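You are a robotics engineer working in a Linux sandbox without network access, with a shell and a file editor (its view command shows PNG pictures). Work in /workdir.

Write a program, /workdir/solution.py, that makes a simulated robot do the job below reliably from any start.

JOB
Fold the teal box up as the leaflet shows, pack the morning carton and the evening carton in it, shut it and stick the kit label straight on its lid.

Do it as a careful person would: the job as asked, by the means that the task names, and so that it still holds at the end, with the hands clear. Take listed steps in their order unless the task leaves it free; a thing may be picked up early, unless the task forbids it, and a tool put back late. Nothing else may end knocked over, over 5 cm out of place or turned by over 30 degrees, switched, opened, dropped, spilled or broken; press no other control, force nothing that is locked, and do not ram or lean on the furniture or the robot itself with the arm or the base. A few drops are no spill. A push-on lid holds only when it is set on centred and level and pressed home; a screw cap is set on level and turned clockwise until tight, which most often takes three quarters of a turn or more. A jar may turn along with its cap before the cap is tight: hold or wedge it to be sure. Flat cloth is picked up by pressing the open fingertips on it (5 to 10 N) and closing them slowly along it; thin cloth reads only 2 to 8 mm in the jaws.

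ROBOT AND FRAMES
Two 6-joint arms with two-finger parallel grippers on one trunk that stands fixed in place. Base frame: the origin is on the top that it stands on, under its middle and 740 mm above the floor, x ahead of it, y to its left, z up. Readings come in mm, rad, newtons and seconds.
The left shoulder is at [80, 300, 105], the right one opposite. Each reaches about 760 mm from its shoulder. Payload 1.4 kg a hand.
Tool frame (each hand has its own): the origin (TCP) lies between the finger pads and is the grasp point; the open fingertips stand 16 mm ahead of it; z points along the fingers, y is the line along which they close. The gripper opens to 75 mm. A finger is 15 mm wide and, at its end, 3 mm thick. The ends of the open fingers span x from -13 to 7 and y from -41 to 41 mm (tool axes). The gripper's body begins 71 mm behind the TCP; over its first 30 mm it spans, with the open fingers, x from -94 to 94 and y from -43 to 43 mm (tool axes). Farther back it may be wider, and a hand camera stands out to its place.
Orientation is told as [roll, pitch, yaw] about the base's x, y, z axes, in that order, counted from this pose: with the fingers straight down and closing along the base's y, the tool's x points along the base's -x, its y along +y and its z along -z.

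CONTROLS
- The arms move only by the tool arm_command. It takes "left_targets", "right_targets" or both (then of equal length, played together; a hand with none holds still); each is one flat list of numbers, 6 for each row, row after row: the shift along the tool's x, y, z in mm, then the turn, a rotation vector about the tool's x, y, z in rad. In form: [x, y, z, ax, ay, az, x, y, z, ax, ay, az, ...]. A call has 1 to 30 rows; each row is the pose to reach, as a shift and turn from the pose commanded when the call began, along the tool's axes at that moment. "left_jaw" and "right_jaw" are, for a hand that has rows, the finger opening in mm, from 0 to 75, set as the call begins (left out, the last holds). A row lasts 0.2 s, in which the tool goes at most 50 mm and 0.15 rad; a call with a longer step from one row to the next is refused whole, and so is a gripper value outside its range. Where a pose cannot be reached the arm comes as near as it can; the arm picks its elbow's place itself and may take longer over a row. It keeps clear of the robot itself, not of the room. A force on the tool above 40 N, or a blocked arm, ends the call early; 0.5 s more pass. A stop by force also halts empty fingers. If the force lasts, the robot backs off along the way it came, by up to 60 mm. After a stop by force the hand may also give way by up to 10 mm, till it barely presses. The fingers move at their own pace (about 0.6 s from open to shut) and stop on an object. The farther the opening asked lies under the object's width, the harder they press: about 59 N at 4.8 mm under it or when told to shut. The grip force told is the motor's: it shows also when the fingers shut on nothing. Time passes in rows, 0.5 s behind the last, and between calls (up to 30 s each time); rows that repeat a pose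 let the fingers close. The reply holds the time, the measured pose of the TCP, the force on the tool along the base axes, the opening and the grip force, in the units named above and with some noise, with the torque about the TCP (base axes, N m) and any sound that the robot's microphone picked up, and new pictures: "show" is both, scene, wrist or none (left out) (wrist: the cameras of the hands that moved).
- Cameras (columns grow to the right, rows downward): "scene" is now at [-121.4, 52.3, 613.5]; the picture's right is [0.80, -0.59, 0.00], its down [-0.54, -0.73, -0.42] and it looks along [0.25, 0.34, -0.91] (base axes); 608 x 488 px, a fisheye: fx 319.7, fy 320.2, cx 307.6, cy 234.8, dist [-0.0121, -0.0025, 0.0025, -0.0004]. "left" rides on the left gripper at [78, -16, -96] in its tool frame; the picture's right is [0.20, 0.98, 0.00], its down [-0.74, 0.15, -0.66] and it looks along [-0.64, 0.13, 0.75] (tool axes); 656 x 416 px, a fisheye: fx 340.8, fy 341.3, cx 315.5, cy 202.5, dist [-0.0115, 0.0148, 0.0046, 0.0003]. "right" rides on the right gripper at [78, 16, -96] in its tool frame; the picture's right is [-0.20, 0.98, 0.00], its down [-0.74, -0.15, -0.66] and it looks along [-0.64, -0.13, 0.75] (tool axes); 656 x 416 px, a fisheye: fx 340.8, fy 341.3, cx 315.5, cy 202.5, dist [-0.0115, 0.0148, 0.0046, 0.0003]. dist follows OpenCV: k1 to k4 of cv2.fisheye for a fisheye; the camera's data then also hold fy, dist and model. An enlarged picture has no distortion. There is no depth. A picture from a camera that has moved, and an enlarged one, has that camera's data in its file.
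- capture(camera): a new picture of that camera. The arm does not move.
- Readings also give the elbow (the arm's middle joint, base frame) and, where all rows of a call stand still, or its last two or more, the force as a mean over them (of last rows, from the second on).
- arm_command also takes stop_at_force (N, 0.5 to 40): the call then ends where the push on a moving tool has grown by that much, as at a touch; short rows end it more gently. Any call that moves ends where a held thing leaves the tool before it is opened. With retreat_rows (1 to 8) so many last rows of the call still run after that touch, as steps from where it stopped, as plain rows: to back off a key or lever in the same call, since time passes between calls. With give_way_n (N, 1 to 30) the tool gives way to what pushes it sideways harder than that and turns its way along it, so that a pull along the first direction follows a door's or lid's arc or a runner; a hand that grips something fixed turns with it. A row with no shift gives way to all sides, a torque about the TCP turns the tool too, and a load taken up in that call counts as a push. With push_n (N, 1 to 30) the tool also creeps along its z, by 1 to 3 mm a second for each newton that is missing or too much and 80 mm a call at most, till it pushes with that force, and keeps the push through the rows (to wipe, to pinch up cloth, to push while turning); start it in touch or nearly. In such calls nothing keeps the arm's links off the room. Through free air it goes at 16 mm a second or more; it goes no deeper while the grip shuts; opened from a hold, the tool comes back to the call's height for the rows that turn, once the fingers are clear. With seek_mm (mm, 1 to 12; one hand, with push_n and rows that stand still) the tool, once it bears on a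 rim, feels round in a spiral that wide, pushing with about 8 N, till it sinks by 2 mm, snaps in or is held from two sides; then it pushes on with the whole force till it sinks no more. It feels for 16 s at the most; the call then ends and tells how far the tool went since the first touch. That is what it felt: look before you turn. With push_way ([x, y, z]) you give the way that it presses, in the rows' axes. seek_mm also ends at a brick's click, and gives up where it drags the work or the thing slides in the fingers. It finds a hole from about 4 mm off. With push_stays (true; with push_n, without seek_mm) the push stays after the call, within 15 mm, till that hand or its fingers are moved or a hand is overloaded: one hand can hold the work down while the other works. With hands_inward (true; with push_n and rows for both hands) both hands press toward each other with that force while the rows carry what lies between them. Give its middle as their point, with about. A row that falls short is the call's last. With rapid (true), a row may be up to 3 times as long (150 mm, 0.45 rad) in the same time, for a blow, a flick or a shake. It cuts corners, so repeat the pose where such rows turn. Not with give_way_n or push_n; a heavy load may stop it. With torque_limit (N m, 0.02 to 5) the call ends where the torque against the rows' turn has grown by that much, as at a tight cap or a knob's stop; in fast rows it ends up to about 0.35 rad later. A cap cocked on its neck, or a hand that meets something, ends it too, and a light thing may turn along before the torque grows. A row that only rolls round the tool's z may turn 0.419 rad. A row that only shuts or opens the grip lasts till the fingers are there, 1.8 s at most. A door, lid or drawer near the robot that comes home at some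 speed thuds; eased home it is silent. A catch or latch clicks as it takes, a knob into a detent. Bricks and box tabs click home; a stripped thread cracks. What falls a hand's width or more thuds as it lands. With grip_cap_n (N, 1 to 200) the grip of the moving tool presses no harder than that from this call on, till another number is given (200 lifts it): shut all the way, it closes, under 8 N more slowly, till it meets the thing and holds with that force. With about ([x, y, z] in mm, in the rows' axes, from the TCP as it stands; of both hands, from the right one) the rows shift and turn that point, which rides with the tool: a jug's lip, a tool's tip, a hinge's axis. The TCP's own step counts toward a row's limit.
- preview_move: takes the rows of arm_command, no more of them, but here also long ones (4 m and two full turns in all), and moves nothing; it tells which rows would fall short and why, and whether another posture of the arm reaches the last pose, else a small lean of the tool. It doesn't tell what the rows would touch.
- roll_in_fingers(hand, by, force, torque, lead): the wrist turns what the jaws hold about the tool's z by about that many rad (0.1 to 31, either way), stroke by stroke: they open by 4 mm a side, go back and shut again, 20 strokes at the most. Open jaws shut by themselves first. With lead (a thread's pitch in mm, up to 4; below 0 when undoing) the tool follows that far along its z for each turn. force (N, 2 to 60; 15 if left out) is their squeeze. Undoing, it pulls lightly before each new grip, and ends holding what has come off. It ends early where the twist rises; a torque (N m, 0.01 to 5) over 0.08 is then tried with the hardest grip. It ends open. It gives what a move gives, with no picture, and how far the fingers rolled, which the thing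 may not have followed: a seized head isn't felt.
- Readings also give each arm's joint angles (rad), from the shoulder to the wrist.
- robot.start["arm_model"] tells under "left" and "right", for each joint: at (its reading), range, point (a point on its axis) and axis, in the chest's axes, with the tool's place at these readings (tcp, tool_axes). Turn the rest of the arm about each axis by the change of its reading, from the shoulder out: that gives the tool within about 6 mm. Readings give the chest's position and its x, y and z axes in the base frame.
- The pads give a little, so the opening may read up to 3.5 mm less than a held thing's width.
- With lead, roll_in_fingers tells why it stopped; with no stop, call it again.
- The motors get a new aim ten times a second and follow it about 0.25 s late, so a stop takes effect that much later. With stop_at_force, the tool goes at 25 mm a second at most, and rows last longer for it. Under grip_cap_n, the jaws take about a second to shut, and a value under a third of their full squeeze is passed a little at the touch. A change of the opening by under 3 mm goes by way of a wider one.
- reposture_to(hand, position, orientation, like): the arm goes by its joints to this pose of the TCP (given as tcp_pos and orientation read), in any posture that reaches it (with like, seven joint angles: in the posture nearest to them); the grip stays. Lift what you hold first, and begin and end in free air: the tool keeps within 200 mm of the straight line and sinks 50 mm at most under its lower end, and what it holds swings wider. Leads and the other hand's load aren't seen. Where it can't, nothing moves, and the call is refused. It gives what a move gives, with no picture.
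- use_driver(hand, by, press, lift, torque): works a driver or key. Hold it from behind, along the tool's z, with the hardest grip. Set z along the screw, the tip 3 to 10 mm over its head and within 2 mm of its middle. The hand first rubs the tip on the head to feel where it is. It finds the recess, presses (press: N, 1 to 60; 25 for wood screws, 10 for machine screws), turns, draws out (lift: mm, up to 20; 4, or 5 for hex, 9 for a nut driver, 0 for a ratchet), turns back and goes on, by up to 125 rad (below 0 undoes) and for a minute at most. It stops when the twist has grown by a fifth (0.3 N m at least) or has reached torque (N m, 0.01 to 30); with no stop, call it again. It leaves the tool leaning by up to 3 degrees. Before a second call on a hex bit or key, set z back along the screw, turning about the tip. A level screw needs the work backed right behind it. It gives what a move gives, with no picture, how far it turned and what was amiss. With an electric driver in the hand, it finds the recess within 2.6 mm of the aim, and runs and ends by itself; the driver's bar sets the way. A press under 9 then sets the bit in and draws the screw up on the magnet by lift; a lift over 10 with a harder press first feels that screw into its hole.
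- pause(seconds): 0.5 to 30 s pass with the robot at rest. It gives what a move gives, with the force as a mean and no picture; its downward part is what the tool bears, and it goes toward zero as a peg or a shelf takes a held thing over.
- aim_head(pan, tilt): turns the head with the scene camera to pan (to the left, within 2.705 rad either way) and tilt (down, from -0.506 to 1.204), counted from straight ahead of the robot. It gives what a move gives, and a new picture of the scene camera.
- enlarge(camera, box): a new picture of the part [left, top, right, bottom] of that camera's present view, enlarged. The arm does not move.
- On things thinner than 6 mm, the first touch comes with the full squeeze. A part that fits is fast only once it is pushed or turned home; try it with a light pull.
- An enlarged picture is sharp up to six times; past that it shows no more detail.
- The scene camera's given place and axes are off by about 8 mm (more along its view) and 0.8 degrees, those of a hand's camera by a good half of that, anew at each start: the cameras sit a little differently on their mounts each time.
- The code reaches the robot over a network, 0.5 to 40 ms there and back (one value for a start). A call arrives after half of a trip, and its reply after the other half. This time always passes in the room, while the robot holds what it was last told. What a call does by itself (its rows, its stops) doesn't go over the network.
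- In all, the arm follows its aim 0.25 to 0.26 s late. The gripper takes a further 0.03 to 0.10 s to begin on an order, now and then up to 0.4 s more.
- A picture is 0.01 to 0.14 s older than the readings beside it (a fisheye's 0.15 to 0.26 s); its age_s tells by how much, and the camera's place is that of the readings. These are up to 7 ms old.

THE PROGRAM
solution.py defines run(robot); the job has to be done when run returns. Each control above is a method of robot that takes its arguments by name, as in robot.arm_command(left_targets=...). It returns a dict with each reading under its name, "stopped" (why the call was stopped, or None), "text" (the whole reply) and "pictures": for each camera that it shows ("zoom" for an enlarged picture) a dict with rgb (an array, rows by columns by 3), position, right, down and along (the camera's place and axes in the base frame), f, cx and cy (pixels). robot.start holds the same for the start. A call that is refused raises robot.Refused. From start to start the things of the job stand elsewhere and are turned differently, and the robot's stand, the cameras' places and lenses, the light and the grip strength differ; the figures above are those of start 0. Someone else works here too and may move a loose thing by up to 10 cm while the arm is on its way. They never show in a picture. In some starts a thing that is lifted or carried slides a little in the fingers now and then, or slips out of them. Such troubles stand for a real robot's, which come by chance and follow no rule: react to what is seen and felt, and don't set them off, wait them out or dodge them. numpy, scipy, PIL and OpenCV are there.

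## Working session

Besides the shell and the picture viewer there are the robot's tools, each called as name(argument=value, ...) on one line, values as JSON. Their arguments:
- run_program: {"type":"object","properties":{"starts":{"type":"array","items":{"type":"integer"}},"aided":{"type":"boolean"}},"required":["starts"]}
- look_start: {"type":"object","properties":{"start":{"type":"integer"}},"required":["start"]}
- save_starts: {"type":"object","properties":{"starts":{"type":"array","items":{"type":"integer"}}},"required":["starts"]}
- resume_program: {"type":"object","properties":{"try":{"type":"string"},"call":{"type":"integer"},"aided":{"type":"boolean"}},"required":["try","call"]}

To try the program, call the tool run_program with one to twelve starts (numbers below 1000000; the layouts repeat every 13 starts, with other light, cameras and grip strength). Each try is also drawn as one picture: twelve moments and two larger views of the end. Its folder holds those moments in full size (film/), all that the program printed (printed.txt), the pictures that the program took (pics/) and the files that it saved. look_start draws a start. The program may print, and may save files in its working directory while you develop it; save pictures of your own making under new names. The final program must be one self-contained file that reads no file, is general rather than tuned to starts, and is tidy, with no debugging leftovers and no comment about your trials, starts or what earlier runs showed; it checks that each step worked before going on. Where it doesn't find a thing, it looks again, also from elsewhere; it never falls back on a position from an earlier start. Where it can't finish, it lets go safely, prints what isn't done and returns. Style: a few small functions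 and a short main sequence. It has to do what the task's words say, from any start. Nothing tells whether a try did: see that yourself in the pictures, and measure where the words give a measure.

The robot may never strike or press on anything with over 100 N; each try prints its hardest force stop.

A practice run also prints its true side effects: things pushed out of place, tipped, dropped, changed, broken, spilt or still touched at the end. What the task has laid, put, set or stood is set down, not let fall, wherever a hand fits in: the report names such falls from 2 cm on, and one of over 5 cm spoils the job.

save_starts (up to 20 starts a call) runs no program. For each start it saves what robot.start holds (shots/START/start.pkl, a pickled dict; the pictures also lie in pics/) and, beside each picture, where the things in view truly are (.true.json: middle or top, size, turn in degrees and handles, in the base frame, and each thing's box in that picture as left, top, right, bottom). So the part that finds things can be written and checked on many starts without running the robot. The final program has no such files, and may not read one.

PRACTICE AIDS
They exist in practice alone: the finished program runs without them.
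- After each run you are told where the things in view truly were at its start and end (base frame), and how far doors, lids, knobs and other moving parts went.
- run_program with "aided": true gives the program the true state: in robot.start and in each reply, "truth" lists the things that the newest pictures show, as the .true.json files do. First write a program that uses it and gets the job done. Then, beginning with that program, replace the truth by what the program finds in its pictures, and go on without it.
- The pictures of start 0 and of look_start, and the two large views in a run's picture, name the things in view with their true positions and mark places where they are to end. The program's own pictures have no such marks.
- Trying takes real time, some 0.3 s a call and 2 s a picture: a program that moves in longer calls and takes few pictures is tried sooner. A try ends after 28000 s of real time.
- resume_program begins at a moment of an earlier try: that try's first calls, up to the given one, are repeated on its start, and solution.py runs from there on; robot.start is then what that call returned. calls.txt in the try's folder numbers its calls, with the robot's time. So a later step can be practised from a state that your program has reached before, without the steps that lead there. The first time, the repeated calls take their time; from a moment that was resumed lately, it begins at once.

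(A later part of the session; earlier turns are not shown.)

```bash
cd /workdir/dev; cat rig.py find.py
```

```text
from cal import *
import re  # top

# ---- Moving the arms ----

OPEN = 75.0
PARKED = np.array([-0.3, -0.3, 1.75, 1.1, 1.57, 0.0])
UPRIGHT = aim([0, 0, 0], -Z, -Y)
# Upright cylinders round the things, in their own frames: x, y and radius. The label stands for its feeder.
BULKS = {"label": [(0, -10, 42)] + [(x, y, 42) for x in (-28, 28) for y in (12, 68)],
         **dict.fromkeys(("morning", "evening"), [(-23, 0, 30), (23, 0, 30)])}


class Trouble(Exception):
    pass


class Arm:
    """One arm, led through stations: true poses, each with the force that the fingertips are to exert there."""

    def __init__(self, rig, hand):
        self.rig, self.hand, self.errors = rig, hand, ERROR_MEAN
        self.side, self.mirror = -SIDE[hand], np.array([-SIDE[hand], 1, 1])
        self.jaw, self.grip, self.load, self.trail, self.springs = OPEN, None, 0, [], None
        self.hear(rig.state)
        self.restart(self.read, lost=True)

    def restart(self, sent, lost):
        self.sent, self.wanted, self.drag, self.lost = sent, joints(self.hand, sent), np.zeros(6), lost
        self.goal, self.push = true_pose(self.hand, self.errors, self.wanted), np.zeros(3)

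    def hear(self, state):
        self.read = rpy_pose(state[self.hand + "_tcp_pos"], state[self.hand + "_orientation"])
        self.q, self.width = joints(self.hand, self.read), state[self.hand + "_gripper_width"]

    @property
    def other(self):
        return self.rig.arms["left" if self.hand == "right" else "right"]

    @property
    def strain(self):
        return joints(self.hand, self.sent) - FRICTION * self.drag - self.q

    @property
    def pose(self):
        return true_pose(self.hand, self.errors, self.q, STIFFNESS * self.strain)

    @property
    def felt(self):
        """The force that the fingertips exert, told by how far the soft joints give way."""
        return np.linalg.lstsq(levers(self.hand, self.q) / (STIFFNESS * FRICTION)[:, None], self.strain / FRICTION, rcond=None)[0]

    def at(self, where, stance, point=TIP, push=(0, 0, 0), box=None):
        """A station for a point of the hand, in the box's frame, mirrored so that x points to this hand's own side.

        The stance gives in degrees the hand's lean outward, its lean to the front and its spin from the front outward.
        """
        (out, front, spin), box = np.radians(stance), self.rig.box if box is None else box
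        T = shift(*self.mirror * where) @ turn("y", self.side * out) @ turn("x", front) @ turn("z", self.side * spin)
        return box @ T @ UPRIGHT @ shift(*-self.mirror[[1, 0, 2]] * point), box[:3, :3] @ (self.mirror * push)

    def where(self, point=TIP, pose=None):
        T = inverse(self.rig.box) @ (self.pose if pose is None else pose)
        return self.mirror * carry(T, self.mirror[[1, 0, 2]] * point)

    def lag(self, station):
        """How far the fingers have given way sideways from a station, in the axes that stations are given in."""
        behind = (inverse(self.pose) @ station[0])[:2, 3]
        return self.mirror * (self.rig.box[:3, :3].T @ self.pose[:3, :2] @ behind)

    def joints(self, T):
        return true_joints(self.hand, self.errors, T)

    def balls(self, q):
        """The balls that cover this arm with its fingertips and its load."""
        tips = [(4, -3, s * max(self.jaw, self.width) / 2, 3, 14) for s in (1, -1)]
        return balls(self.hand, q, tips + [(4, 0, 0, 5, self.load)])

    def room(self, T):
        """Millimetres by which poses keep clear of the joints' limits, the robot itself, the table and the things about."""
        q, own = self.joints(T), balls(self.hand, joints(self.hand, T))[HAND_BALLS]
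        height = (own[..., 1:, 2] - own[..., 1:, 3]).min(-1)
        return np.min([leeway(q), body_gap(balls(self.hand, q)), post_gap(own, self.rig.obstacles()), height + 8], 0)

    def commands(self, path):
        """Joint commands that lead by as much as the joints' friction and the force will hold the arm back."""
        poses, pushes = (np.array(column) for column in zip(*path))
        wanted = np.clip(self.joints(poses), LOW + 0.03, HIGH - 0.03)
        led = wanted + give(self.hand, wanted, pushes)
        for i, q in enumerate(wanted):
            self.drag, self.wanted = np.clip(self.drag + 3 * (q - self.wanted) / FRICTION, -1, 1), q
            led[i] += FRICTION * self.drag
        self.goal, self.push = path[-1]
        return np.vstack([joints(self.hand, self.sent), np.clip(led, LOW + 0.015, HIGH - 0.015)])

    def strides(self, way):
        """The steps between joint angles, each as a share of the longest that a row may be."""
        poses = forward(self.hand, way)
        return (length(to_row(inverse(poses[:-1]) @ poses[1:]).reshape(-1, 2, 3)) / [48, 0.143]).max(1)

    def way(self, stations, step=25.0):
        path = [(self.goal, self.push)]
        for station in stations:
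            (T, push), (last, pushed) = station if isinstance(station, tuple) else (station, np.zeros(3)), path[-1]
            poses = between(last, T, step, least=length(push - pushed) / 2.5)
            path += [(P, pushed + (push - pushed) * (i + 1) / len(poses)) for i, P in enumerate(poses)]
        return path[1:]

    def move(self, *stations, jaw=None, cap=200, step=25.0, rest=0):
        path = self.way(stations, step)
        if self.springs is None:
            self.trail += [(inverse(self.rig.box) @ T, self.jaw) for T, _ in [(self.goal, 0)] + path[1:-1:2]]
        self.rig.play({self: path + path[-1:] * rest}, jaw, cap)
        self.rig.check(length(self.felt) < length(self.push) + 11, f"the {self.hand} hand is blocked")

    def pinch(self, cap, thinnest, thickest):
        self.move(self.goal, jaw=0, cap=cap, rest=6)
        self.rig.check(thinnest <= self.width <= thickest, f"the {self.hand} hand's grasp missed")

    def leave(self, *stations, **options):
        """Moves on to a place in free air, from which there is no need to go back."""
        self.move(*stations, **options)
        self.trail, self.springs = [], None

    def rise(self, height, **options):
        self.leave(self.goal, shift(z=height) @ self.goal, **options)

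    def will_leave(self, *steps, springs=()):
        """Lays down the stations and jaw openings by which the hand is to let go, and how folds will then spring back."""
        self.trail, self.springs = [(inverse(self.rig.box) @ station[0], jaw) for station, jaw in steps[::-1]], springs

    def release(self):
        """Gets clear of the box by the way that was laid down, or else by the way that the hand came."""
        self.rig.folds.update(self.springs or {})
        trail, self.grip, self.springs = self.trail[::-1], None, None
        for jaw, steps in itertools.groupby(trail, key=lambda step: step[1]):
            poses = [self.rig.box @ T for T, _ in steps]
            del self.trail[-len(poses):]
            self.rig.play({self: self.way([self.goal] * (1 if jaw == self.jaw else 4) + poses, 18)}, None if jaw == self.jaw else jaw)

    def route(self, end):
        """Joint angles by which the arm gets to the end with the most room, straight or by way of two more postures."""
        about, chance = np.vstack([self.other.balls(self.other.q), self.rig.rims()]), self.rig.chance
        posts = np.vstack([self.rig.obstacles(), (0, 0, 2000, 0)])

        def room(q):
            own = self.balls(q)
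            reach = carry(turn("z", SIDE[self.hand] * q[:, 0]), own[:, 1, :3] - [60, 300 * SIDE[self.hand], 0])[:, 0]
            return np.min([gap(own, about), post_gap(own, posts), body_gap(own) + 8, reach - 25], 0)

        def shortfall(stops):
            way = np.concatenate([np.linspace(a, b, 4 + int(12 * np.abs(b - a).max()))[1:] for a, b in zip(stops, stops[1:])])
            needed = np.minimum((np.abs(way[:, None] - stops[[0, -1]]).max(2) * 40 + ends).min(1), 25)
            return np.linalg.norm(np.maximum(needed - room(way), 0), 4)

        stops = np.linspace(self.wanted, end, 4)
        ends, spare = room(stops[[0, -1]]) - 3, np.array([0.1, 0.1, 0.1, 0.1, 0.5, 0.1])
        least = shortfall(stops)
        for size in np.resize([0.1, 0.2, 0.4], 300):
            if least < 3:
                break
            other, change = stops.copy(), chance.normal(0, 0.6, 6) + chance.uniform(0, 2, 6) * (PARKED - stops[1:3].mean(0))
            other[1:3] = np.clip(stops[1:3] + size * chance.uniform(0, 1, (2, 1)) * change, LOW + spare, HIGH - spare)
            if (short := shortfall(other)) < least:
                stops, least = other, short
        if least > 8: self.rig.note(f"tight route {least:.0f}", self)  # dev
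        self.rig.check(least < 28, f"the {self.hand} arm finds no free way")
        return stops

    def travel(self, station, jaw=None):
        """Lets go of the box and goes through free air to a station, joint by joint."""
        self.release()
        if self.lost:
            T = forward(self.hand, np.clip(joints(self.hand, shift(z=5) @ self.read), LOW + 0.04, HIGH - 0.04))
            self.rig.call("reposture_to", hand=self.hand, position=T[:3, 3].tolist(), orientation=pose_rpy(T).tolist())
            self.restart(T, lost=False)
        self.jaw = self.jaw if jaw is None else jaw
        stops = self.route(np.clip(self.joints(station[0] if isinstance(station, tuple) else station), LOW + 0.03, HIGH - 0.03))
        way = [np.linspace(a, b, int(15 * self.strides(np.linspace(a, b, 13)).max()) + 2)[1:] for a, b in zip(stops, stops[1:])]
        self.rig.play({self: [(T, np.zeros(3)) for T in true_pose(self.hand, self.errors, np.vstack(way))]}, jaw)

    def park(self, posture=PARKED):
        if np.abs(self.wanted - posture).max() > 0.15:
            self.travel(forward(self.hand, posture))

    def look(self):
        self.rig.call("pause", seconds=0.5)
        view = View(self.rig.robot.capture(camera=self.hand)["pictures"][self.hand])
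        view.pose = self.pose @ mount(self.hand) @ from_row(self.errors[16:])
        return view


class Rig:
    """The robot, and what is known of the box and of the things about it."""

    def __init__(self, robot):
        self.robot, self.state, self.chance = robot, robot.start, np.random.default_rng(0)
        self.arms = {hand: Arm(self, hand) for hand in SIDE}
        self.box, self.folds, self.things, self.clicked = SAME, {}, {}, False
        self.scene, self.scene_error, self.borders, self.walls = None, SAME, None, []

    def note(self, *args, **kwargs): pass  # dev

    def check(self, good, complaint):
        if not good:
            raise Trouble(complaint)

    def call(self, control, **arguments):
        try:
            self.state = getattr(self.robot, control)(**arguments)
        except self.robot.Refused as refusal:
            raise Trouble(str(refusal)) from refusal
        self.clicked |= "click" in self.state["text"]
        for arm in self.arms.values():
            arm.hear(self.state)
        return self.state

    def obstacles(self):
        things = [(*carry(T, (x, y, 0))[:2], radius, T[2, 3]) for name, T in self.things.items() for x, y, radius in BULKS[name]]
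        return np.array(things + self.walls, float).reshape(-1, 4)

    def rims(self):
        return as_balls(carry(self.box, folded(self.folds)[::3]))

    def park(self):
        for arm in sorted(self.arms.values(), key=lambda arm: arm.grip is not None):
            arm.park()

    def play(self, paths, jaw=None, cap=200):
        """Plays the arms' paths together; the jaw and the cap on its force are those of the first arm."""
        n, first = max(len(path) for path in paths.values()), next(iter(paths))
        ways = {arm: arm.commands((path + path[-1:] * n)[:n]) for arm, path in paths.items()}
        parts = np.floor(np.max([arm.strides(way) for arm, way in ways.items()], 0)).astype(int) + 1
        marks = np.cumsum(np.repeat(1 / parts, parts))
        order = {} if jaw is None else {first.hand + "_jaw": float(jaw), "grip_cap_n": cap}
        first.jaw = first.jaw if jaw is None else jaw
        for chunk in np.split(marks, range(30, len(marks), 30)):
            for arm, way in ways.items():
                poses = forward(arm.hand, np.transpose([np.interp(chunk, range(n + 1), column) for column in way.T]))
                order[arm.hand + "_targets"], arm.sent = to_row(inverse(arm.sent) @ poses).ravel().tolist(), poses[-1]
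            reply, order = self.call("arm_command", **order), {}
            if reply["stopped"] or re.search(rf"out of reach.*: row (\d+, )*{len(chunk)} \(", reply["text"]):
                return self.take_up(paths, chunk, reply["stopped"] or "a pose was out of reach")

    def take_up(self, paths, chunk, why):
        """A stop resets both arms' commands. They go on if all it means is that card has left fingers that carry nothing."""
        before = {arm: (arm.goal, arm.push) for arm in self.arms.values()}
        for arm in before:
            arm.restart(arm.read, lost=True)
        stop = re.search(r"row (\d+) \((\w+) hand\).*left the tool", why)
        self.check(stop and not self.arms[stop[2]].load and not self.arms[stop[2]].grip, why)
        done = int(chunk[min(int(stop[1]), len(chunk)) - 1])
        self.play({arm: arm.way(paths.get(arm, [])[done:] or [station]) for arm, station in before.items()})
from rig import *

# ---- Finding things ----

LANES = np.arange(-400, 401, 10.0)
TOPS = {"blank": CARD, "morning": 17, "evening": 17, "label": 75}


def screens(rig):
    """Balls round all of the robot that may stand before the head's camera."""
    return np.vstack([arm.balls(joints(arm.hand, arm.pose)) for arm in rig.arms.values()] + [BODY[BODY[:, 2] > 0]]) + [0, 0, 0, 7]


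def look_about(rig, pan=0.0):
    rig.scene = View(rig.call("aim_head", pan=pan, tilt=1.1)["pictures"]["scene"], rig.scene_error, screens(rig))
    return rig.scene


def look_at(rig, points, border=15):
    """An enlarged picture of the points from the head's camera."""
    uv, size = rig.scene.pixels(points), np.array(rig.scene.red.shape[::-1])
    half = min(np.ptp(uv, axis=0).max() / 2 + border, size[1] / 2 - 1)
    middle = np.clip((uv.min(0) + uv.max(0)) / 2, half, size - half - 1)
    part = np.r_[middle - half, middle + half].astype(int).tolist()
    return View(rig.robot.enlarge(camera="scene", box=part)["pictures"]["zoom"], rig.scene_error, screens(rig))


def recognise(view, name, guess, span, turns=range(0, 360, 10), least=0.55):
    """The pose of a thing's top face in the plane of a guess and within a span of it, or None."""
    cell = 7 if name == "blank" else 3
    score, T = match(view, name, match(view, name, guess, span, turns, cell)[1], 2 * cell, range(-7, 8), cell / 3)
    view.score = score  # dev
    return T if score > least else None


def search(rig, names):
    """Looks for things with the head, to all sides and with the arms in other postures if need be."""
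    found = {}
    for lean, pan in itertools.product((0, 0.45, -0.35), (0.0, -0.8, 0.8)):
        for arm in rig.arms.values():
            arm.park(PARKED + lean * np.array([1, 1, -1, 0, 0, 0]))
        look_about(rig, pan)
        for name in [name for name in names if name not in found]:
            span, cell, border = (350, 7, 150) if name == "blank" else (700, 4, 55)
            rough = match(rig.scene, name, shift(150, 0, TOPS[name]), span, range(0, 360, 10), cell)[1]
            if (T := recognise(view := look_at(rig, [rough[:3, 3]], border), name, rough, 45)) is not None:
                found[name] = T
            rig.note(f"search {name} {view.score:.2f} {place_of(rough if T is None else T) * [1, 1, 57.3]}")  # dev
        if len(found) == len(names):
            break
    rig.park()
    if pan or lean:
        look_about(rig)
    rig.check(len(found) == len(names), f"not to be seen: {', '.join(set(names) - set(found))}")
    return found


def survey(rig):
    """Finds the flat blank, the cartons, the label and, lane by lane, how far the free table reaches ahead."""
    rig.things = search(rig, TOPS)
    rig.box = shift(z=-CARD) @ rig.things.pop("blank")
    xs, view = np.arange(150, 620, 4.0), rig.scene
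    points = np.stack(np.meshgrid(xs, LANES, [0]), -1)[:, :, 0]
    view.screens = np.vstack([view.screens, [(*T[:3, 3], 60) for T in rig.things.values()]])
    grey, hidden = view.plan(np.minimum(view.red, view.blue), SAME, xs, LANES), view.screened(points)
    hidden |= panel_at(carry(inverse(rig.box), points)) < 255
    bright = (grey > 1.5 * np.median(grey[~hidden & (xs < 280)])) & ~hidden
    bright = cv2.erode(bright.astype(np.uint8), np.ones((1, 3)), anchor=(0, 0))
    border = np.where(bright.any(1), bright.argmax(1), len(xs) - 1)
    seen = ~hidden[range(len(LANES)), border - 5]
    rig.borders = np.interp(LANES, LANES[seen], median_filter(xs[border[seen]], 7, mode="nearest"))
    # Where the table is deep, what cuts the view of it short is something that stands on it.
    if np.percentile(rig.borders, 80) > 450:
        rig.walls = [(x + 50, y, 50, 220) for x, y in zip(rig.borders[::3], LANES[::3]) if x < 480]
    rig.note(f"borders {rig.borders[::4].astype(int)} walls {len(rig.walls)}")  # dev


def locate(rig, panels=()):
    """Finds the box anew, with the angles of its standing walls and of some more panels."""
    if rig.scene is None:
        return
    panels = dict.fromkeys([wall for wall in ("back", "front") if rig.folds.get(wall)] + list(panels))
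    ranges = {name: (-70, 0) if name == "base" else (0, 110) for name in panels}
    box, folds, share = fit_box(look_at(rig, rig.rims()[:, :3]), rig.box, rig.folds, ranges)
    if share < 0.45 and not any(arm.trail for arm in rig.arms.values()):
        rig.note(f"poor fit {share:.2f}")  # dev
        rig.park()
        agreement, steps = overlap(look_about(rig), rig.box), np.arange(-120, 121, 20)
        places = rig.box @ place(*grid(steps, steps, np.arange(-0.9, 1, 0.15)))
        rig.box = best((agreement(B, rig.folds), B) for B in places)[1]
        box, folds, share = fit_box(look_at(rig, rig.rims()[:, :3], 25), rig.box, rig.folds, ranges)
    rig.fitted = box, folds, share, panels  # dev
    rig.note("located", box=True)  # dev
    rig.check(share > 0.3, "the box does not look as it should")
    rig.box = box
    rig.folds.update({name: folds[name] if abs(folds[name]) > 7 else 0 for name in panels})
```

```bash
cd /workdir/dev; cat plan.py lay.py fold.py
```

```text
from find import *

# ---- Choosing the box's place by rehearsing a step ----


class StandIn(Arm):
    """An arm that only notes the stations that it is sent to."""

    pose = property(lambda self: self.goal)
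    felt = property(lambda self: self.push)

    def travel(self, station, jaw=None):
        self.release()
        self.rig.play({self: self.way([station], 999)[-1:]})

    def park(self):
        self.release()
        self.rig.busy.pop(self.hand, None)


class Rehearsal(Rig):
    """Goes through a step without the robot, to tell how much room the arms would have with the box at other places."""

    def __init__(self, rig, hand, step):
        super().__init__(rig.robot)
        self.real, self.folds, self.borders, self.walls = rig, dict(rig.folds), 0 * LANES, rig.walls
        self.arms, self.busy, self.moments = {hand: StandIn(self, hand) for hand in SIDE}, {}, []
        step(self.arms[hand])

    def check(self, good, complaint):
        pass

    def call(self, control, **arguments):
        pass

    def play(self, paths, jaw=None, cap=200):
        for arm, path in paths.items():
            for arm.goal, arm.push in path[::-5][::-1]:
                self.busy[arm.hand] = arm.goal, arm.push
                self.moments.append(dict(self.busy))

    def room(self, places):
        rooms, known = [], {}
        for moment in self.moments:
            for hand, (T, push) in moment.items():
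                if id(T) not in known:
                    arm = self.real.arms[hand]
                    q = arm.joints(places @ T)
                    # The robot keeps clear of itself by the poses that it is told, which lead by what the joints give.
                    led = q + give(hand, q, places[..., :3, :3] @ push)
                    own = balls(hand, np.stack([joints(hand, places @ T), led]))
                    known[id(T)] = own[HAND_BALLS]
                    rooms += [arm.room(places @ T), leeway(led) + 12, body_gap(own[1])]
            if len(moment) == 2:
                rooms.append(gap(*(known[id(T)] for T, _ in moment.values())).min(0))
        self.rooms = rooms  # dev
        return np.min(rooms, 0)


def crowding(rig, places, spare):
    """How badly the box would be in the way of the other things at each of the places."""
    rim, posts = carry(places[..., None, :, :], folded(rig.folds)[::5]), rig.obstacles()
    gaps = (length(rim[..., None, :2] - posts[:, :2]) - posts[:, 2]).min(-2)
    return (np.maximum(spare - gaps, 0) * np.minimum(posts[:, 3], 60) / 10).max(-1)


def overhang(rig, places, points):
    """How far points of the box lie beyond the free table."""
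    spots = carry(places[..., None, :, :], np.array(points, float))
    return (spots[..., 0] - np.interp(spots[..., 1], LANES, rig.borders)).max(-1)


def judge(rig, hand, step, spare=8):
    """A function that tells how good places of the box are for a step: by the room, up to 15, less what speaks against them."""
    rehearsal = Rehearsal(rig, hand, step)

    def merit(places):
        over = overhang(rig, places, [(-70, 51.5, 0), (70, 51.5, 0)]) + spare
        return np.minimum(rehearsal.room(places), 15) - crowding(rig, places, 8) - 2 * np.maximum(over, 0)

    return merit


def best_place(rig, merit, start):
    """The best merit that a random search finds not needlessly far from a start, and its place."""
    found = start
    for spread in (1, 1, 0.4, 0.15):
        others = place_of(found) + spread * rig.chance.uniform(-1, 1, (250, 3)) * [70, 200, 0.6]
        places = np.concatenate([[found], place(*others.T)])
        score, found = best(zip(merit(places) - length(place_of(inverse(start) @ places) * [0.02, 0.02, 3]), places))
    return score, found
from plan import *

# ---- The flat blank: learning the arms' errors from it, and laying it out ----

# The middle and the mean radius of its friction on the table.
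BALANCE, SPREAD = np.array([0.0, 50.0, 0.0]), 125.0
# Spots on the right half of its edge where a fingertip may push it, with the way inward.
EDGES = [(20, -110.3, 0, 1), (70, -110.3, 0, 1), (131, -78, -1, 0), (185, -47, 0, 1), (210.5, -28, -1, 0), (210.5, 28, -1, 0),
         (185, 47, 0, -1), (131, 78, -1, 0), (127, 170, -1, 0), (105, 194, -0.33, -0.94), (73, 230, -1, 0), (30, 262, 0, -1)]


def viewpoints(arm, count):
    """Widely differing poses above the middle of the table, from each of which the hand's camera sees much of the blank."""
    rig = arm.rig
    rim, middle = carry(rig.box, RIM_POINT[::3]), [215, 0.5 * rig.box[1, 3] + 60 * SIDE[arm.hand], 0]

    def draw(roll):
        p = middle + rig.chance.uniform([-110, -130, 35], [110, 130, 110])
        away = unit((p - [60, 300 * SIDE[arm.hand], 0]) * [1, 1, 0])
        lean = rig.chance.uniform(-0.1, 0.9) * away + rig.chance.uniform(-0.5, 0.5) * np.cross(away, Z)
        return aim(p, lean - Z, -away) @ turn("z", roll + rig.chance.uniform(-0.3, 0.3))

    for roll in np.linspace(-1.5, 1.5, count):
        poses = np.array([draw(roll) for _ in range(300)])
        poses = poses[arm.room(poses) > 28][:12]
        cameras = (poses @ mount(arm.hand))[:, None]
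        rays = unit(carry(inverse(cameras), rim))
        seen = (rays[..., 2] > 0.6) & (np.abs(rays[..., 1] + 0.15) < 0.4)
        yield from poses[np.argsort((seen * unit(cameras[..., :3, 3] - rim)[..., 2]).sum(1))[-1:]]


def calibrate(rig):
    """Learns the errors of both arms and of the head's camera, and the blank's exact place, from their views of it."""
    sights, tips, before = {}, {}, rig.box
    for hand, arm in rig.arms.items():
        looks = []
        for T in viewpoints(arm, 11):
            arm.travel(T, jaw=OPEN)
            looks.append((arm.look(), arm.q))
        arm.park()
        sights[hand] = [(q, *sight) for view, q in looks if (sight := sight_blank(view, rig.box))]
        rig.note(f"sights {len(sights[hand])} of {len(looks)}")  # dev
        rig.check(len(sights[hand]) > 5, f"the {hand} hand's camera hardly sees the box")
        tips[hand] = looks[0][0], sight_fingertips([view for view, _ in looks], mount(hand))
    locate(rig)
    rig.check(length(place_of(inverse(before) @ rig.box)) < 12, "the box was moved while the hands looked at it")
    errors, blank, rest = fit_errors(sights, tips, rig.box)
    sight = sight_blank(view := look_at(rig, rig.rims()[:, :3]), rig.box)
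    rig.note(f"calibrated {rest:.2f}")  # dev
    rig.check(sight and rest < 4, "the cameras' views of the box do not agree")
    rig.box, rig.scene_error = blank, rig.scene_error @ inverse(view.pose) @ blank @ sight[0]
    for hand, arm in rig.arms.items():
        arm.errors = errors[hand]
    look_about(rig)


def list_pushes():
    """The ways to push the flat blank: the spot on its edge, the direction and how the blank then moves, step by step."""
    pushes = []
    for (x, y, dx, dy), s, slant in itertools.product(EDGES, (1, -1), (-0.3, 0, 0.3)):
        spot, way = np.array([s * x, y, 0.0]), carry(turn("z", slant), [s * dx, dy, 0])
        spin = np.cross(spot - BALANCE, way) / (SPREAD**2 + np.sum((spot - BALANCE) ** 2))
        step = shift(*spot + 8 * way) @ turn("z", 8 * spin[2]) @ shift(*-spot)
        pushes.append((spot, way, [np.linalg.matrix_power(step, n) for n in range(26)]))
    return [np.array(column) for column in zip(*pushes)]


def pushing_pose(arm, spot, way, places):
    """The room for it and the pose in the blank's frame with which trailing fingertips can follow it through the places."""
    across = np.cross(way, Z)
    poses = np.array([aim(spot, lean * across - trail * way - Z, camera) for trail in (0.15, 0.4)
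                      for lean in (-0.6, -0.3, 0, 0.3, 0.6) for camera in (across, -across, way)])
    poses = poses @ shift(np.where(poses[:, 2, 0] > 0, 5, -5.8), 0, -16.3)
    ends = np.array([places[0] @ shift(*-20 * way), places[-1]])
    return best(zip(arm.room(np.vstack([ends, shift(z=40) @ ends, places[::4]])[:, None] @ poses).min(0), poses))


def plan_push(rig, goal, failures):
    """The push that brings the blank nearest to the goal: its number, arm, pose and direction, and the places passed."""
    spots, ways, steps = list_pushes()
    places = rig.box @ steps
    off = length(carry(places, BALANCE) - carry(goal, BALANCE))
    rearmost = carry(places[..., None, :, :], RIM_POINT[RIM_CORNER])[..., 0].min(-1)
    risk = crowding(rig, places, 5) + 4 * np.maximum(overhang(rig, places, [BALANCE]) + 30, 0) + 5 * np.maximum(-110 - rearmost, 0)
    cost = np.hypot(0.8 * off, 150 * place_of(inverse(goal) @ places)[..., 2]) + 0.3 * off + failures[:, None]
    cost += risk + 2 * np.maximum.accumulate(risk, 1)
    for i, n in zip(*np.unravel_index(np.argsort(cost[:, 1:], None), (len(spots), 25))):
        for arm in sorted(rig.arms.values(), key=lambda arm: arm.side * carry(rig.box, spots[i])[1]):
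            room, T = pushing_pose(arm, spots[i], ways[i], places[i, :n + 2])
            if room > 10:
                return i, arm, T, ways[i], places[i, :n + 2]
    raise Trouble("the flat box lies out of reach")


def push_blank(arm, T, way, places):
    rig, poses = arm.rig, np.vstack([[places[0] @ shift(*-16 * way)], places @ shift(*-2 * way)]) @ T
    # Beyond the table's edge the card droops, so the fingertips go lower there.
    poses = shift(z=-np.clip(0.4 * (overhang(rig, poses, [TIP]) - 15), 0, 10)) @ poses
    arm.travel(shift(z=40) @ poses[0], jaw=1)
    arm.will_leave()
    arm.move(shift(z=8) @ poses[0], *[(P, -0.8 * Z) for P in poses], step=9)
    rig.note(f"pushed {len(places)} {place_of(places[-1]) * [1, 1, 57.3]}", arm)  # dev
    arm.leave(shift(z=12) @ places[-1] @ shift(*-6 * way) @ T, shift(z=40) @ places[-1] @ T)
    rig.box = places[-1]
    arm.park()
    locate(rig)


def lay_out(rig, merit):
    """Pushes the flat blank to a place of good merit, with its lid pointing away from the robot."""
    score, goal = best_place(rig, merit, place(190, rig.box[1, 3] / 2, -np.pi / 2))
    failures = np.zeros((2 * len(EDGES), 3))
    for _ in range(20):
        rig.note(f"goal {place_of(goal) * [1, 1, 57.3]} {score:.0f} now {merit(rig.box):.0f}")  # dev
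        if merit(rig.box) > score - 8 or (np.abs(place_of(inverse(goal) @ rig.box)) < [12, 9, 0.06]).all():
            return
        number, arm, T, way, places = plan_push(rig, goal, failures.ravel())
        push_blank(arm, T, way, places)
        start, end, now = carry(np.array([places[0], places[-1], rig.box]) @ T, TIP)
        failures *= 0.7
        failures[number // 3] += 150 * (length(now - start) < 0.3 * length(end - start))
    raise Trouble("the flat box could not be brought between the arms")
from lay import *

# ---- Back wall, front wall and ears ----


def hold(arm, spot, force, stance):
    """Presses the flat card onto the table with the shut fingers."""
    def at(z, force=0):
        return arm.at((*spot, z), stance, CORNER, -force * Z)

    arm.other.park()
    arm.travel(at(35), jaw=1)
    arm.move(at(20), at(12), at(7), at(CARD), at(CARD, force))
    arm.will_leave((at(35), 1))


def follow(arm, at, angles, parts, most):
    """Goes along an arc in several parts, each of which makes up for the hand's lag in the one before."""
    lag = np.zeros(3)
    for part in np.array_split(angles, parts):
        arm.move(*[at(angle, lag) for angle in part], step=14)
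        behind = arm.lag(at(part[-1], 0))
        arm.rig.note(f"follow {np.round(part[-1])} {behind}", arm)  # dev
        arm.rig.check(length(behind) < 2 * most, f"the {arm.hand} hand is stuck")
        lag = np.clip(lag + behind, -most, most)


def poke(arm):
    """Lifts the lid off the table: one open finger presses against the wing's cut edge and takes it along by friction."""
    point, hinge, bitten = (CORNER[0], -OPEN / 2, CORNER[2]), np.array([95, 51.5, 0]), 0

    def at(angle, shifted=0, force=(0, 0, 0)):
        return arm.at(hinge + 145.5 * ray(Y, Z, angle) + shifted, (20, -3.5, 90), point, force)

    def lifting(angle, share=1):
        return at(angle, bitten, share * (min(1, angle / 10) * ray(Y, Z, angle + 90) - 4 * ray(Y, Z, angle)))

    arm.travel(at(0, 9 * Y + 40 * Z), jaw=OPEN)
    arm.move(*[at(0, 9 * Y + z * Z) for z in (20, 10, 5, 2)], at(0, 9 * Y, -Z), at(0, 4 * Y, -Z - Y), at(0, Y, -Z - 2 * Y),
             at(0, force=-1.5 * Z - 4 * Y), rest=1)
    bitten = arm.where(point) - hinge - 145.5 * Y
    arm.rig.note("bite", arm, point=point)  # dev
    arm.move(*[lifting(angle) for angle in np.r_[0:6:1.5, 6:28:3]], rest=8)
    arm.rig.note("lifted", arm, point=point)  # dev
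    arm.move(*[lifting(11 + 16 * share, share) for share in (0.8, 0.6, 0.4, 0.2, 0)], at(11, 9 * Y))
    arm.rise(30)


def sweep_back(arm, stance, force, top):
    """The shut fingers reach behind the wing's edge and lead the lid and the back wall up; the crease needs time to set."""
    start = arm.rig.folds.get("back", 0)

    def at(angle, shifted=0, force=0):
        upright = max(angle, 90)
        where = (97, 51.5, 1.5) + 145 * ray(Y, Z, angle) - 19 * ray(Y, Z, upright) - 4 * ray(Y, Z, upright + 90)
        way = ray(Y, Z, angle + 90) - 1.5 * max(0, np.cos(np.radians(angle))) ** 2 * ray(Y, Z, angle)
        return arm.at(where + shifted, stance(angle), CORNER, force * way)

    behind = (12 + start / 6) * Y
    arm.travel(at(start, behind + 40 * Z), jaw=1)
    arm.move(at(start, behind), at(start), step=12)
    follow(arm, lambda angle, lag: at(angle, lag, force * min(1, (angle - start) / 25)), np.linspace(start + 5, top, 16), 4, 15)
    arm.rig.call("pause", seconds=9)
    arm.rig.folds["back"] = 0.54 * top
    arm.move(*[at(top - share * (0.42 * top + 10), 0, (1 - share) * force) for share in np.linspace(0, 1, 9)], step=16)
    arm.rise(35)


def bend_back(arm):
    rig = arm.rig
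    hold(arm.other, (10, -10), 12, (35, 0, 90))
    x, y, _ = carry(rig.box, arm.mirror * [97, 197, 0])
    if not rig.folds.get("back") and (rig.walls or x < np.interp(y, LANES, rig.borders) + 20):
        poke(arm)
        locate(rig, ["back"])
        rig.check(rig.folds.get("back"), "the finger slipped off the card's edge")
    sweep_back(arm, lambda angle: (35, -10 + 0.3 * angle, 90), 1.1, 85)


def raise_back(arm):
    hold(arm.other, (120, 0), 13, (40, 0, 0))
    sweep_back(arm, lambda angle: (38, 8, 90), 1.3, 142)


def bend_front(arm):
    """Tips the box onto its back, takes the front wall that then stands in the air and folds it against the table."""
    rig, back = arm.rig, arm.rig.folds.get("back") or 45

    def on_lid(angle, above=0):
        return arm.at((40, 51.5, 5 + above) + 85 * ray(Y, Z, angle), (25, 0, 90), CORNER)

    def on_wall(tilt, slope, above=0):
        box = rig.box @ hinged((0, 51.5, 0), "x", -tilt) @ hinged((0, -51.5, 1.5), "x", tilt + 90 - slope)
        return arm.at((30, -51.5, 34 + above), (30, 0, 90), CORNER, box=box)

    if rig.folds.get("base"):
        arm.travel(on_wall(back, back + 17, 50), jaw=60)
    else:
        arm.travel(on_lid(back, 35), jaw=1)
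        arm.move(*[on_lid(angle) for angle in np.linspace(back + 10, 12, 10)], step=12)
        rig.note("tipped", arm)  # dev
        arm.leave(on_lid(12, 130), on_wall(back, back + 17, 50), jaw=60)
    arm.move(on_wall(back, back + 17), step=12)
    arm.pinch(30, 1, 6)
    rig.note("pinched", arm)  # dev
    arm.move(*[on_wall(share * back, 100 + share * (back - 83)) for share in np.linspace(1, 0, 14)], rest=1)
    rig.folds.update(base=0, front=54)
    arm.move(on_wall(0, 75))
    arm.will_leave((on_wall(0, 75, 50), 40))


def on_front(arm, slope=91, force=0, lifted=0, above=0):
    box = shift(z=lifted) @ arm.rig.box @ hinged((0, -51.5, 1.5), "x", 90 - slope)
    lean = 20 if arm.rig.folds.get(arm.hand + " outer") else 33
    return arm.at((62, -51.5, 32 + above), (lean, 0, 90), CORNER, -force * Z, box)


def on_side(arm, slope=90, force=0, lifted=0):
    along = -5 if arm.rig.folds.get(arm.other.hand + " inner", 0) > 75 else 12
    return arm.at((85, along, 26 + lifted), (0, 50, 0), TIP, -force * Z)


def grip_front(arm):
    """Takes the front wall between the fingers, sets it upright and presses it onto the table."""
    slope = min(arm.rig.folds["front"] + 2, 90)
    arm.travel(on_front(arm, slope, above=50), jaw=50)
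    arm.move(on_front(arm, slope), step=14)
    arm.pinch(40, 1, 6)
    arm.grip, arm.rig.folds["front"], rest = on_front, 90, max(slope, 66)
    arm.will_leave((on_front(arm, rest), 0), (on_front(arm, rest, above=50), 30), springs={"front": rest - 4})
    if slope < 66:
        arm.move(on_front(arm, 100, 6), rest=20)
    arm.move(on_front(arm), on_front(arm, force=8))
    arm.rig.note("gripped", arm, point=CORNER)  # dev


def grip_side(arm):
    """Clamps a finished side wall, and with it the ears within."""
    before = shift(*arm.rig.box[:3, :3] @ [15 * arm.side, -35, 0]) @ on_side(arm, lifted=60)[0], 0 * Z
    arm.travel(before, jaw=34)
    arm.move(on_side(arm, lifted=50), on_side(arm), step=14)
    arm.pinch(45, 6.5, 12)
    arm.grip = on_side
    arm.will_leave((on_side(arm, lifted=50), 30), (before, 30))
    arm.move(on_side(arm, force=8))
    arm.rig.note("clamped", arm)  # dev


def take_hold(arm, grip):
    if arm.grip is not grip:
        arm.rig.park()
        locate(arm.rig)
        (grip_front if grip is on_front else grip_side)(arm)
        locate(arm.rig)


def fold_flap(arm, name, at, force, top):
    """Pushes an ear or a wing well past its place, to which it then springs back."""
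    start = arm.rig.folds.get(name, 0)
    arm.travel(at(start - 18, 35 * X + 25 * Z), jaw=1)
    arm.move(at(start - 18, 25 * X), at(start - 18), step=14)
    follow(arm, lambda angle, lag: at(angle, lag, force), np.linspace(start, top, 12), 3, 8)
    arm.rig.call("pause", seconds=5)
    arm.rig.folds[name] = 88
    arm.leave(*[at(angle) for angle in (130, 110, 90, 70)], at(70, 30 * X + 28 * Z))


def fold_ear(arm, wall):
    take_hold(arm.other, on_front)
    s = PANELS[wall][1][1]
    leaning = hinged((0, s * 51.5, 1.5), "x", s * (arm.rig.folds[wall] - 90))

    def at(angle, shifted=0, force=0):
        way = ray(X, -s * Y, angle + 90)
        where = carry(leaning, (85, s * 51.5, 34) + 34 * ray(X, -s * Y, angle) - 8 * way)
        stance = (21, 0, 90) if wall == "front" else (42, 30, np.interp(angle, [70, 130], [0, 80]))
        return arm.at(where + shifted, stance, TIP, force * way)

    fold_flap(arm, f"{arm.hand} {wall} ear", at, 1.3, 154 + 4 * s)


def fold_front_ear(arm):
    fold_ear(arm, "front")


def fold_back_ear(arm):
    fold_ear(arm, "back")
```

```bash
cd /workdir/dev; cat side.py pack.py lid.py
```

```text
from fold import *

# ---- The double side walls ----


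def side_panels(hand):
    return [f"{hand} {panel}" for panel in ("outer", "top", "inner")]


def behind_side(arm, angle, force=0, shifted=0):
    where = (88.2, -26, 1.5) + 104 * ray(X, Z, angle) + shifted
    return arm.at(where, (np.interp(angle, [20, 90], [42, 10]), angle / 3.5, (angle - 96) / 4), TIP, force * ray(X, Z, angle + 90))


def raise_side(arm):
    """The other hand lifts the box, so that this one gets under the flat side wall and can bend it up."""
    holder, held = arm.other, on_side if arm.rig.folds.get(arm.other.hand + " inner") else on_front
    take_hold(holder, held)
    arm.travel(behind_side(arm, 10, shifted=38 * X + 50 * Z), jaw=1)
    holder.move(held(holder), held(holder, 72), held(holder, 72, lifted=55), step=12)
    arm.move(behind_side(arm, 10, shifted=38 * X), behind_side(arm, 10), step=14)
    arm.rig.play({arm: arm.way([behind_side(arm, 20, 0.7)], 9), holder: holder.way([held(holder, 72), held(holder, 72, 6)], 9)})
    arm.rig.note("down", arm, holder)  # dev
    arm.move(*[behind_side(arm, angle, 0.9) for angle in range(30, 91, 10)])
    holder.move(held(holder, force=8), rest=15)
    arm.rig.note("up", arm)  # dev
    arm.rig.folds[arm.hand + " outer"] = 48
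    arm.leave(*[behind_side(arm, angle) for angle in range(80, 35, -10)], behind_side(arm, 40, shifted=30 * X + 30 * Z))


def wedge_ears(arm):
    """Drags the back wall upright by its ear and bears on both ears with the fingers' flat, which keeps both walls up."""
    def at(angle, push=(0, 0, 0), shifted=0):
        return arm.at((86, 35, 1.5) + 57 * ray(Y, Z, angle) + shifted, (62, 30, 0), (-9.4, -6.5, -11.3), push)

    folds, start = arm.rig.folds, arm.rig.folds["back"] + 32
    arm.travel(at(start, shifted=30 * Z), jaw=1)
    arm.move(at(start, shifted=6 * Z), at(start), at(start, -4 * Z), step=6)
    arm.move(*[at(angle, (0, 0.015 * (angle - 90), -5)) for angle in np.linspace(start, 126, 8)], rest=1)
    arm.move(at(128, (0, -1, -6)), at(128, -14 * Z), rest=1)
    arm.rig.note("wedged", arm)  # dev
    arm.will_leave((at(128, shifted=8 * Z), 1), (at(128, shifted=(45, -15, 25)), 1))
    arm.other.will_leave((on_front(arm.other), 0), (on_front(arm.other, above=50), 30))
    folds.update(back=85, front=88)


def astride(arm, depth, lean, jaw, push=(-1.5, 0, 0), angle=90):
    """The outer fingertip against the outer wall, so far below its top."""
    where = (89.7, -8, 1.5) + (59 - depth) * ray(X, Z, angle)
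    return arm.at(where, (lean, 28, 0), (0.5, -jaw / 2, 16), push)


def roll_over(arm):
    """Pushes the outer wall upright and the inner one over its top, and ends with the fingers astride them."""
    def rolling(angle, jaw=0):
        way = ray(X, Z, angle + 90)
        return arm.at((88, -8, 60.6) + 46 * ray(X, Z, angle) - 4 * way, (12, 28, 0), (0.5, jaw / 2, 16), 1.4 * way - 0.3 * X)

    outer, top, inner = (arm.rig.folds.get(name, 0) for name in side_panels(arm.hand))
    if top + inner < 45:
        arm.travel(behind_side(arm, 30, shifted=35 * X + 30 * Z), jaw=1)
        arm.move(*[behind_side(arm, angle, 0.7) for angle in np.linspace(30, 90, 8)])
        arm.move(*[rolling(angle) for angle in range(95, 150, 6)])
        arm.move(rolling(155, 20), rolling(160, 45), *[rolling(angle, 60) for angle in range(165, 190, 4)], jaw=60)
    elif outer < 75:
        arm.travel(astride(arm, -45, 45, OPEN, 0 * X, 32), jaw=OPEN)
        arm.move(*[astride(arm, 13, np.interp(angle, [45, 90], [45, 12]), OPEN, -0.5 * X, angle) for angle in range(30, 91, 10)])
    else:
        arm.travel(astride(arm, -30, 12, 30, 0 * X), jaw=60)
        arm.move(astride(arm, 13, 12, 30, 0 * X), step=12)
    arm.move(astride(arm, 13, 12, 46), astride(arm, 15, 12, 46), astride(arm, 18, 12, 46), jaw=46, rest=2)
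    arm.rig.call("pause", seconds=9)
    arm.rig.note("rolled", arm)  # dev


def seat_tab(arm):
    """Squeezes the two walls lightly and strokes down them, which sinks the tab into its slot, then presses it home."""
    def stroke(depth, force=0):
        return arm.at((85, -28 + 0.53 * max(depth, 38), 60.6 - depth), (0, 28, 0), TIP, (0, 0.3 * force, -force))

    def on_top(height, force=0):
        return arm.at((80.5, -5, height), (66, 25, 0), (-4, -4.3, 2), (0.1 * force, 0, -force))

    rig = arm.rig
    rig.clicked = False
    rig.folds.update(dict.fromkeys(side_panels(arm.hand), 90))
    arm.will_leave((stroke(-22), 30))
    arm.move(astride(arm, 26, 4, 46), astride(arm, 38, -3, 46, (-1, 0, -4)), step=8)
    for _ in range(3):
        arm.move(astride(arm, 38, -3, 36, (-0.5, 0, -2)), jaw=36)
        arm.move(*[astride(arm, 38, -2, jaw, -2 * Z) for jaw in (28, 20, 12)], *[stroke(38, force) for force in (2, 3, 5)],
                 *[stroke(depth, 7) for depth in range(41, 53, 2)], stroke(51, 4), jaw=8.9, cap=25)
        rig.note("stroked", arm)  # dev
        if rig.clicked:
            break
    rig.check(rig.clicked, f"the {arm.hand} tab did not click into its slot")
    arm.travel(on_top(85), jaw=1)
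    arm.move(on_top(70), on_top(63, 2), on_top(62, 14), step=5, rest=4)
    rig.note("pressed", arm)  # dev
    arm.leave(on_top(63), on_top(85))


def close_first_side(arm):
    """The hands change over twice, since the front and the back wall have to be held up until the side is clamped."""
    take_hold(arm, on_front)
    wedge_ears(arm.other)
    arm.park()
    locate(arm.rig)
    roll_over(arm)
    seat_tab(arm)
    grip_side(arm)


def close_second_side(arm):
    take_hold(arm.other, on_side)
    roll_over(arm)
    seat_tab(arm)
from side import *

# ---- The cartons ----


def approach(rig, name, plan):
    """Brings a hand before a thing as planned, and follows the thing until the hand's camera finds it where it should be."""
    for _ in range(5):
        thing = rig.things.pop(name) if name in rig.things else search(rig, [name])[name]
        arm, jaw, before, *details = plan(thing)
        rig.things[name] = thing
        arm.other.park()
        arm.travel(thing @ before, jaw=jaw)
        seen = recognise(view := arm.look(), name, rig.things.pop(name), 130)
        rig.note(f"hand sees {name} {view.score:.2f} {None if seen is None else place_of(inverse(thing) @ seen) * [1, 1, 57.3]}")  # dev
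        if seen is not None:
            rig.things[name] = seen
            if length(place_of(inverse(thing) @ seen) * [1, 1, 60]) < 14:
                return arm, *details
    raise Trouble(f"the hand's camera does not find the {name}")


def carton_grasp(rig, carton, height):
    """The arm that has most room for a carton, its grasp in the carton's frame and its pose when it puts it in the box."""
    options, rims = [], rig.rims()
    flip, skew, tilt = grid((0, np.pi), (-0.25, 0, 0.25), (-0.12, 0, 0.12))

    def room(arm, poses):
        poses = np.stack([poses, shift(z=90 - poses[:, 2, 3]) @ poses])
        return np.minimum(arm.room(poses), gap(balls(arm.hand, joints(arm.hand, poses))[..., 1:5, :], rims) + 8).min(0).clip(max=25)

    for arm, lean, along in itertools.product(rig.arms.values(), np.arange(-0.3, 0.65, 0.15), (-15, 0, 15)):
        grasp = shift(along) @ turn("y", lean) @ aim([0, 0, 16], -Z, X)
        takes = shift(z=-12) @ turn("z", flip + skew) @ turn("x", tilt) @ grasp
        puts = rig.box @ shift(0, 5, height + 5) @ turn("z", np.array([0, np.pi])) @ grasp
        # The closing fingers set a carton straight that they meet a little askew.
        a, take = best(zip(room(arm, carton @ takes) - 25 * (abs(skew) + abs(tilt)), takes))
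        b, put = best(zip(room(arm, puts), puts))
        options.append((min(a, b) - 5 * abs(lean - 0.2) - 0.2 * abs(along), arm, OPEN, shift(z=50) @ take, take, put))
    rig.note(f"grasp {best(options)[0]:.0f} {best(options)[1].hand}")  # dev
    return best(options)[1:]


def pack(rig, name, height):
    arm, take, put = approach(rig, name, lambda carton: carton_grasp(rig, carton, height))
    take, above = rig.things.pop(name) @ take, shift(z=95 - put[2, 3]) @ put
    before = shift(*-45 * rig.box[:3, 1]) @ above
    arm.move(shift(z=45) @ take, shift(z=15) @ take, take, step=10)
    arm.pinch(40, 39, 49)
    arm.load = 45
    arm.rise(55)
    arm.travel(before)
    arm.move(above, shift(z=10) @ put, put, (put, -2 * Z), step=10)
    rig.note("put", arm)  # dev
    arm.load = 0
    arm.move(put, jaw=54, rest=3)
    arm.leave(above, before)


def is_packed(rig, name, height):
    seen = recognise(look_at(rig, rig.rims()[:, :3]), name, rig.box @ shift(0, 5, height + TOPS[name]), 45)
    return seen is not None and (np.abs(carry(inverse(rig.box) @ seen, outline(name))[:, :2]) < [82, 55]).all()
from pack import *

# ---- The lid ----


def fold_wing(arm):
    take_hold(arm.other, on_side)
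    lid = panel_frames(arm.rig.folds)["lid"]

    def at(angle, shifted=0, force=0):
        way = lid[:3, :3] @ ray(X, Z, angle + 90)
        where = carry(lid, (76.6, 151, 1.5) + 38 * ray(X, Z, angle)) - 6 * way
        return arm.at(where + shifted, (52, 35, np.interp(angle, [70, 130], [0, 80])), TIP, force * way)

    fold_flap(arm, arm.hand + " wing", at, 2.1, 158)


def fold_tuck(arm):
    """Bends the tuck flap so far alone that it stays springy enough to hold the lid shut."""
    take_hold(arm.other, on_side)
    folds, start = arm.rig.folds, arm.rig.folds.get("tuck", 0)

    def at(angle, back=0):
        flap = panel_frames({**folds, "tuck": angle})["tuck"] @ shift(0, 210, 1.5) @ turn("x", -np.pi / 2)
        return arm.at((55, 0, 28), (55, 0, 90), (0.5, 0, 16 + back), box=arm.rig.box @ flap)

    arm.travel(at(start, 50), jaw=50)
    arm.move(at(start), step=14)
    arm.pinch(30, 1, 6)
    arm.move(*[at(angle) for angle in np.linspace(start, 100, 21)])
    arm.rig.note("turned", arm)  # dev
    arm.rig.call("pause", seconds=7)
    arm.move(*[at(angle) for angle in np.linspace(100, 60, 9)])
    folds["tuck"] = 58
    arm.will_leave((at(60, 50), 14))


def on_lid(arm, x, y, above=0, force=0):
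    return arm.at((x, y, LID_TOP + above), (35, 10, 0), (0.5, -1.8, 16), -force * Z)


def draw_lid(arm):
    """One open finger bends the tuck flap under and draws the lid down by it, then the other one takes the lid over."""
    folds, holder = arm.rig.folds, arm.other

    def on_rim(above, force=0):
        return holder.at((84.5, -12, 62 + above), (45, 10, 0), (3, -2, 16), -force * Z)

    def on_tuck(state, shifted=0):
        back, lid, tuck, force, pull = state
        flap = panel_frames({"back": back, "lid": lid, "tuck": tuck})["tuck"]
        return arm.at(carry(flap, (0, 248, 0)) + shifted, (35, 30, 90), (5.8, 22.5, 16), flap[:3, :3] @ (0, pull, force))

    def over_lid(height, lean, force=0):
        return arm.at((0, -8, height), (35, lean, 90), (5.8, -22.5, 16), -force * Z)

    arm.rig.park()
    locate(arm.rig)
    holder.travel(on_rim(30), jaw=1)
    holder.move(on_rim(8), on_rim(0), on_rim(0, 12), step=6)
    holder.will_leave((on_rim(30), 1))
    start = [folds["back"], folds.get("lid", 0), folds["tuck"], 0.5, 0]
    bent = [90, start[1] + 8, 105, 2.6, 0.8]
    arm.travel(on_tuck(start, 25 * Z)[0], jaw=45)
    follow(arm, on_tuck, np.r_[np.linspace(start, bent, 8), np.linspace(bent, [90, 70, 114, 2.4, 1], 16)], 6, 10)
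    arm.will_leave((over_lid(125, 20), 45))
    folds.update(back=90, lid=85, tuck=90)
    arm.move(over_lid(84, 26, 1), over_lid(63, -3, 3), over_lid(62, -3, 5), step=5)
    arm.rig.note("drawn", arm)  # dev


def shut_lid(arm):
    if arm.rig.folds.get("lid", 0) < 70:
        draw_lid(arm)
    arm.travel(on_lid(arm, 10, -35, 45), jaw=1)
    arm.move(on_lid(arm, 10, -35, 15), on_lid(arm, 10, -35, 2, 2), on_lid(arm, 10, -35, 2, 8), step=5)
    arm.rig.call("pause", seconds=8)
    arm.rig.note("pressed", arm)  # dev
    arm.leave(on_lid(arm, 10, -35), on_lid(arm, 10, -35, 35))
    arm.rig.folds["lid"] = 90
```

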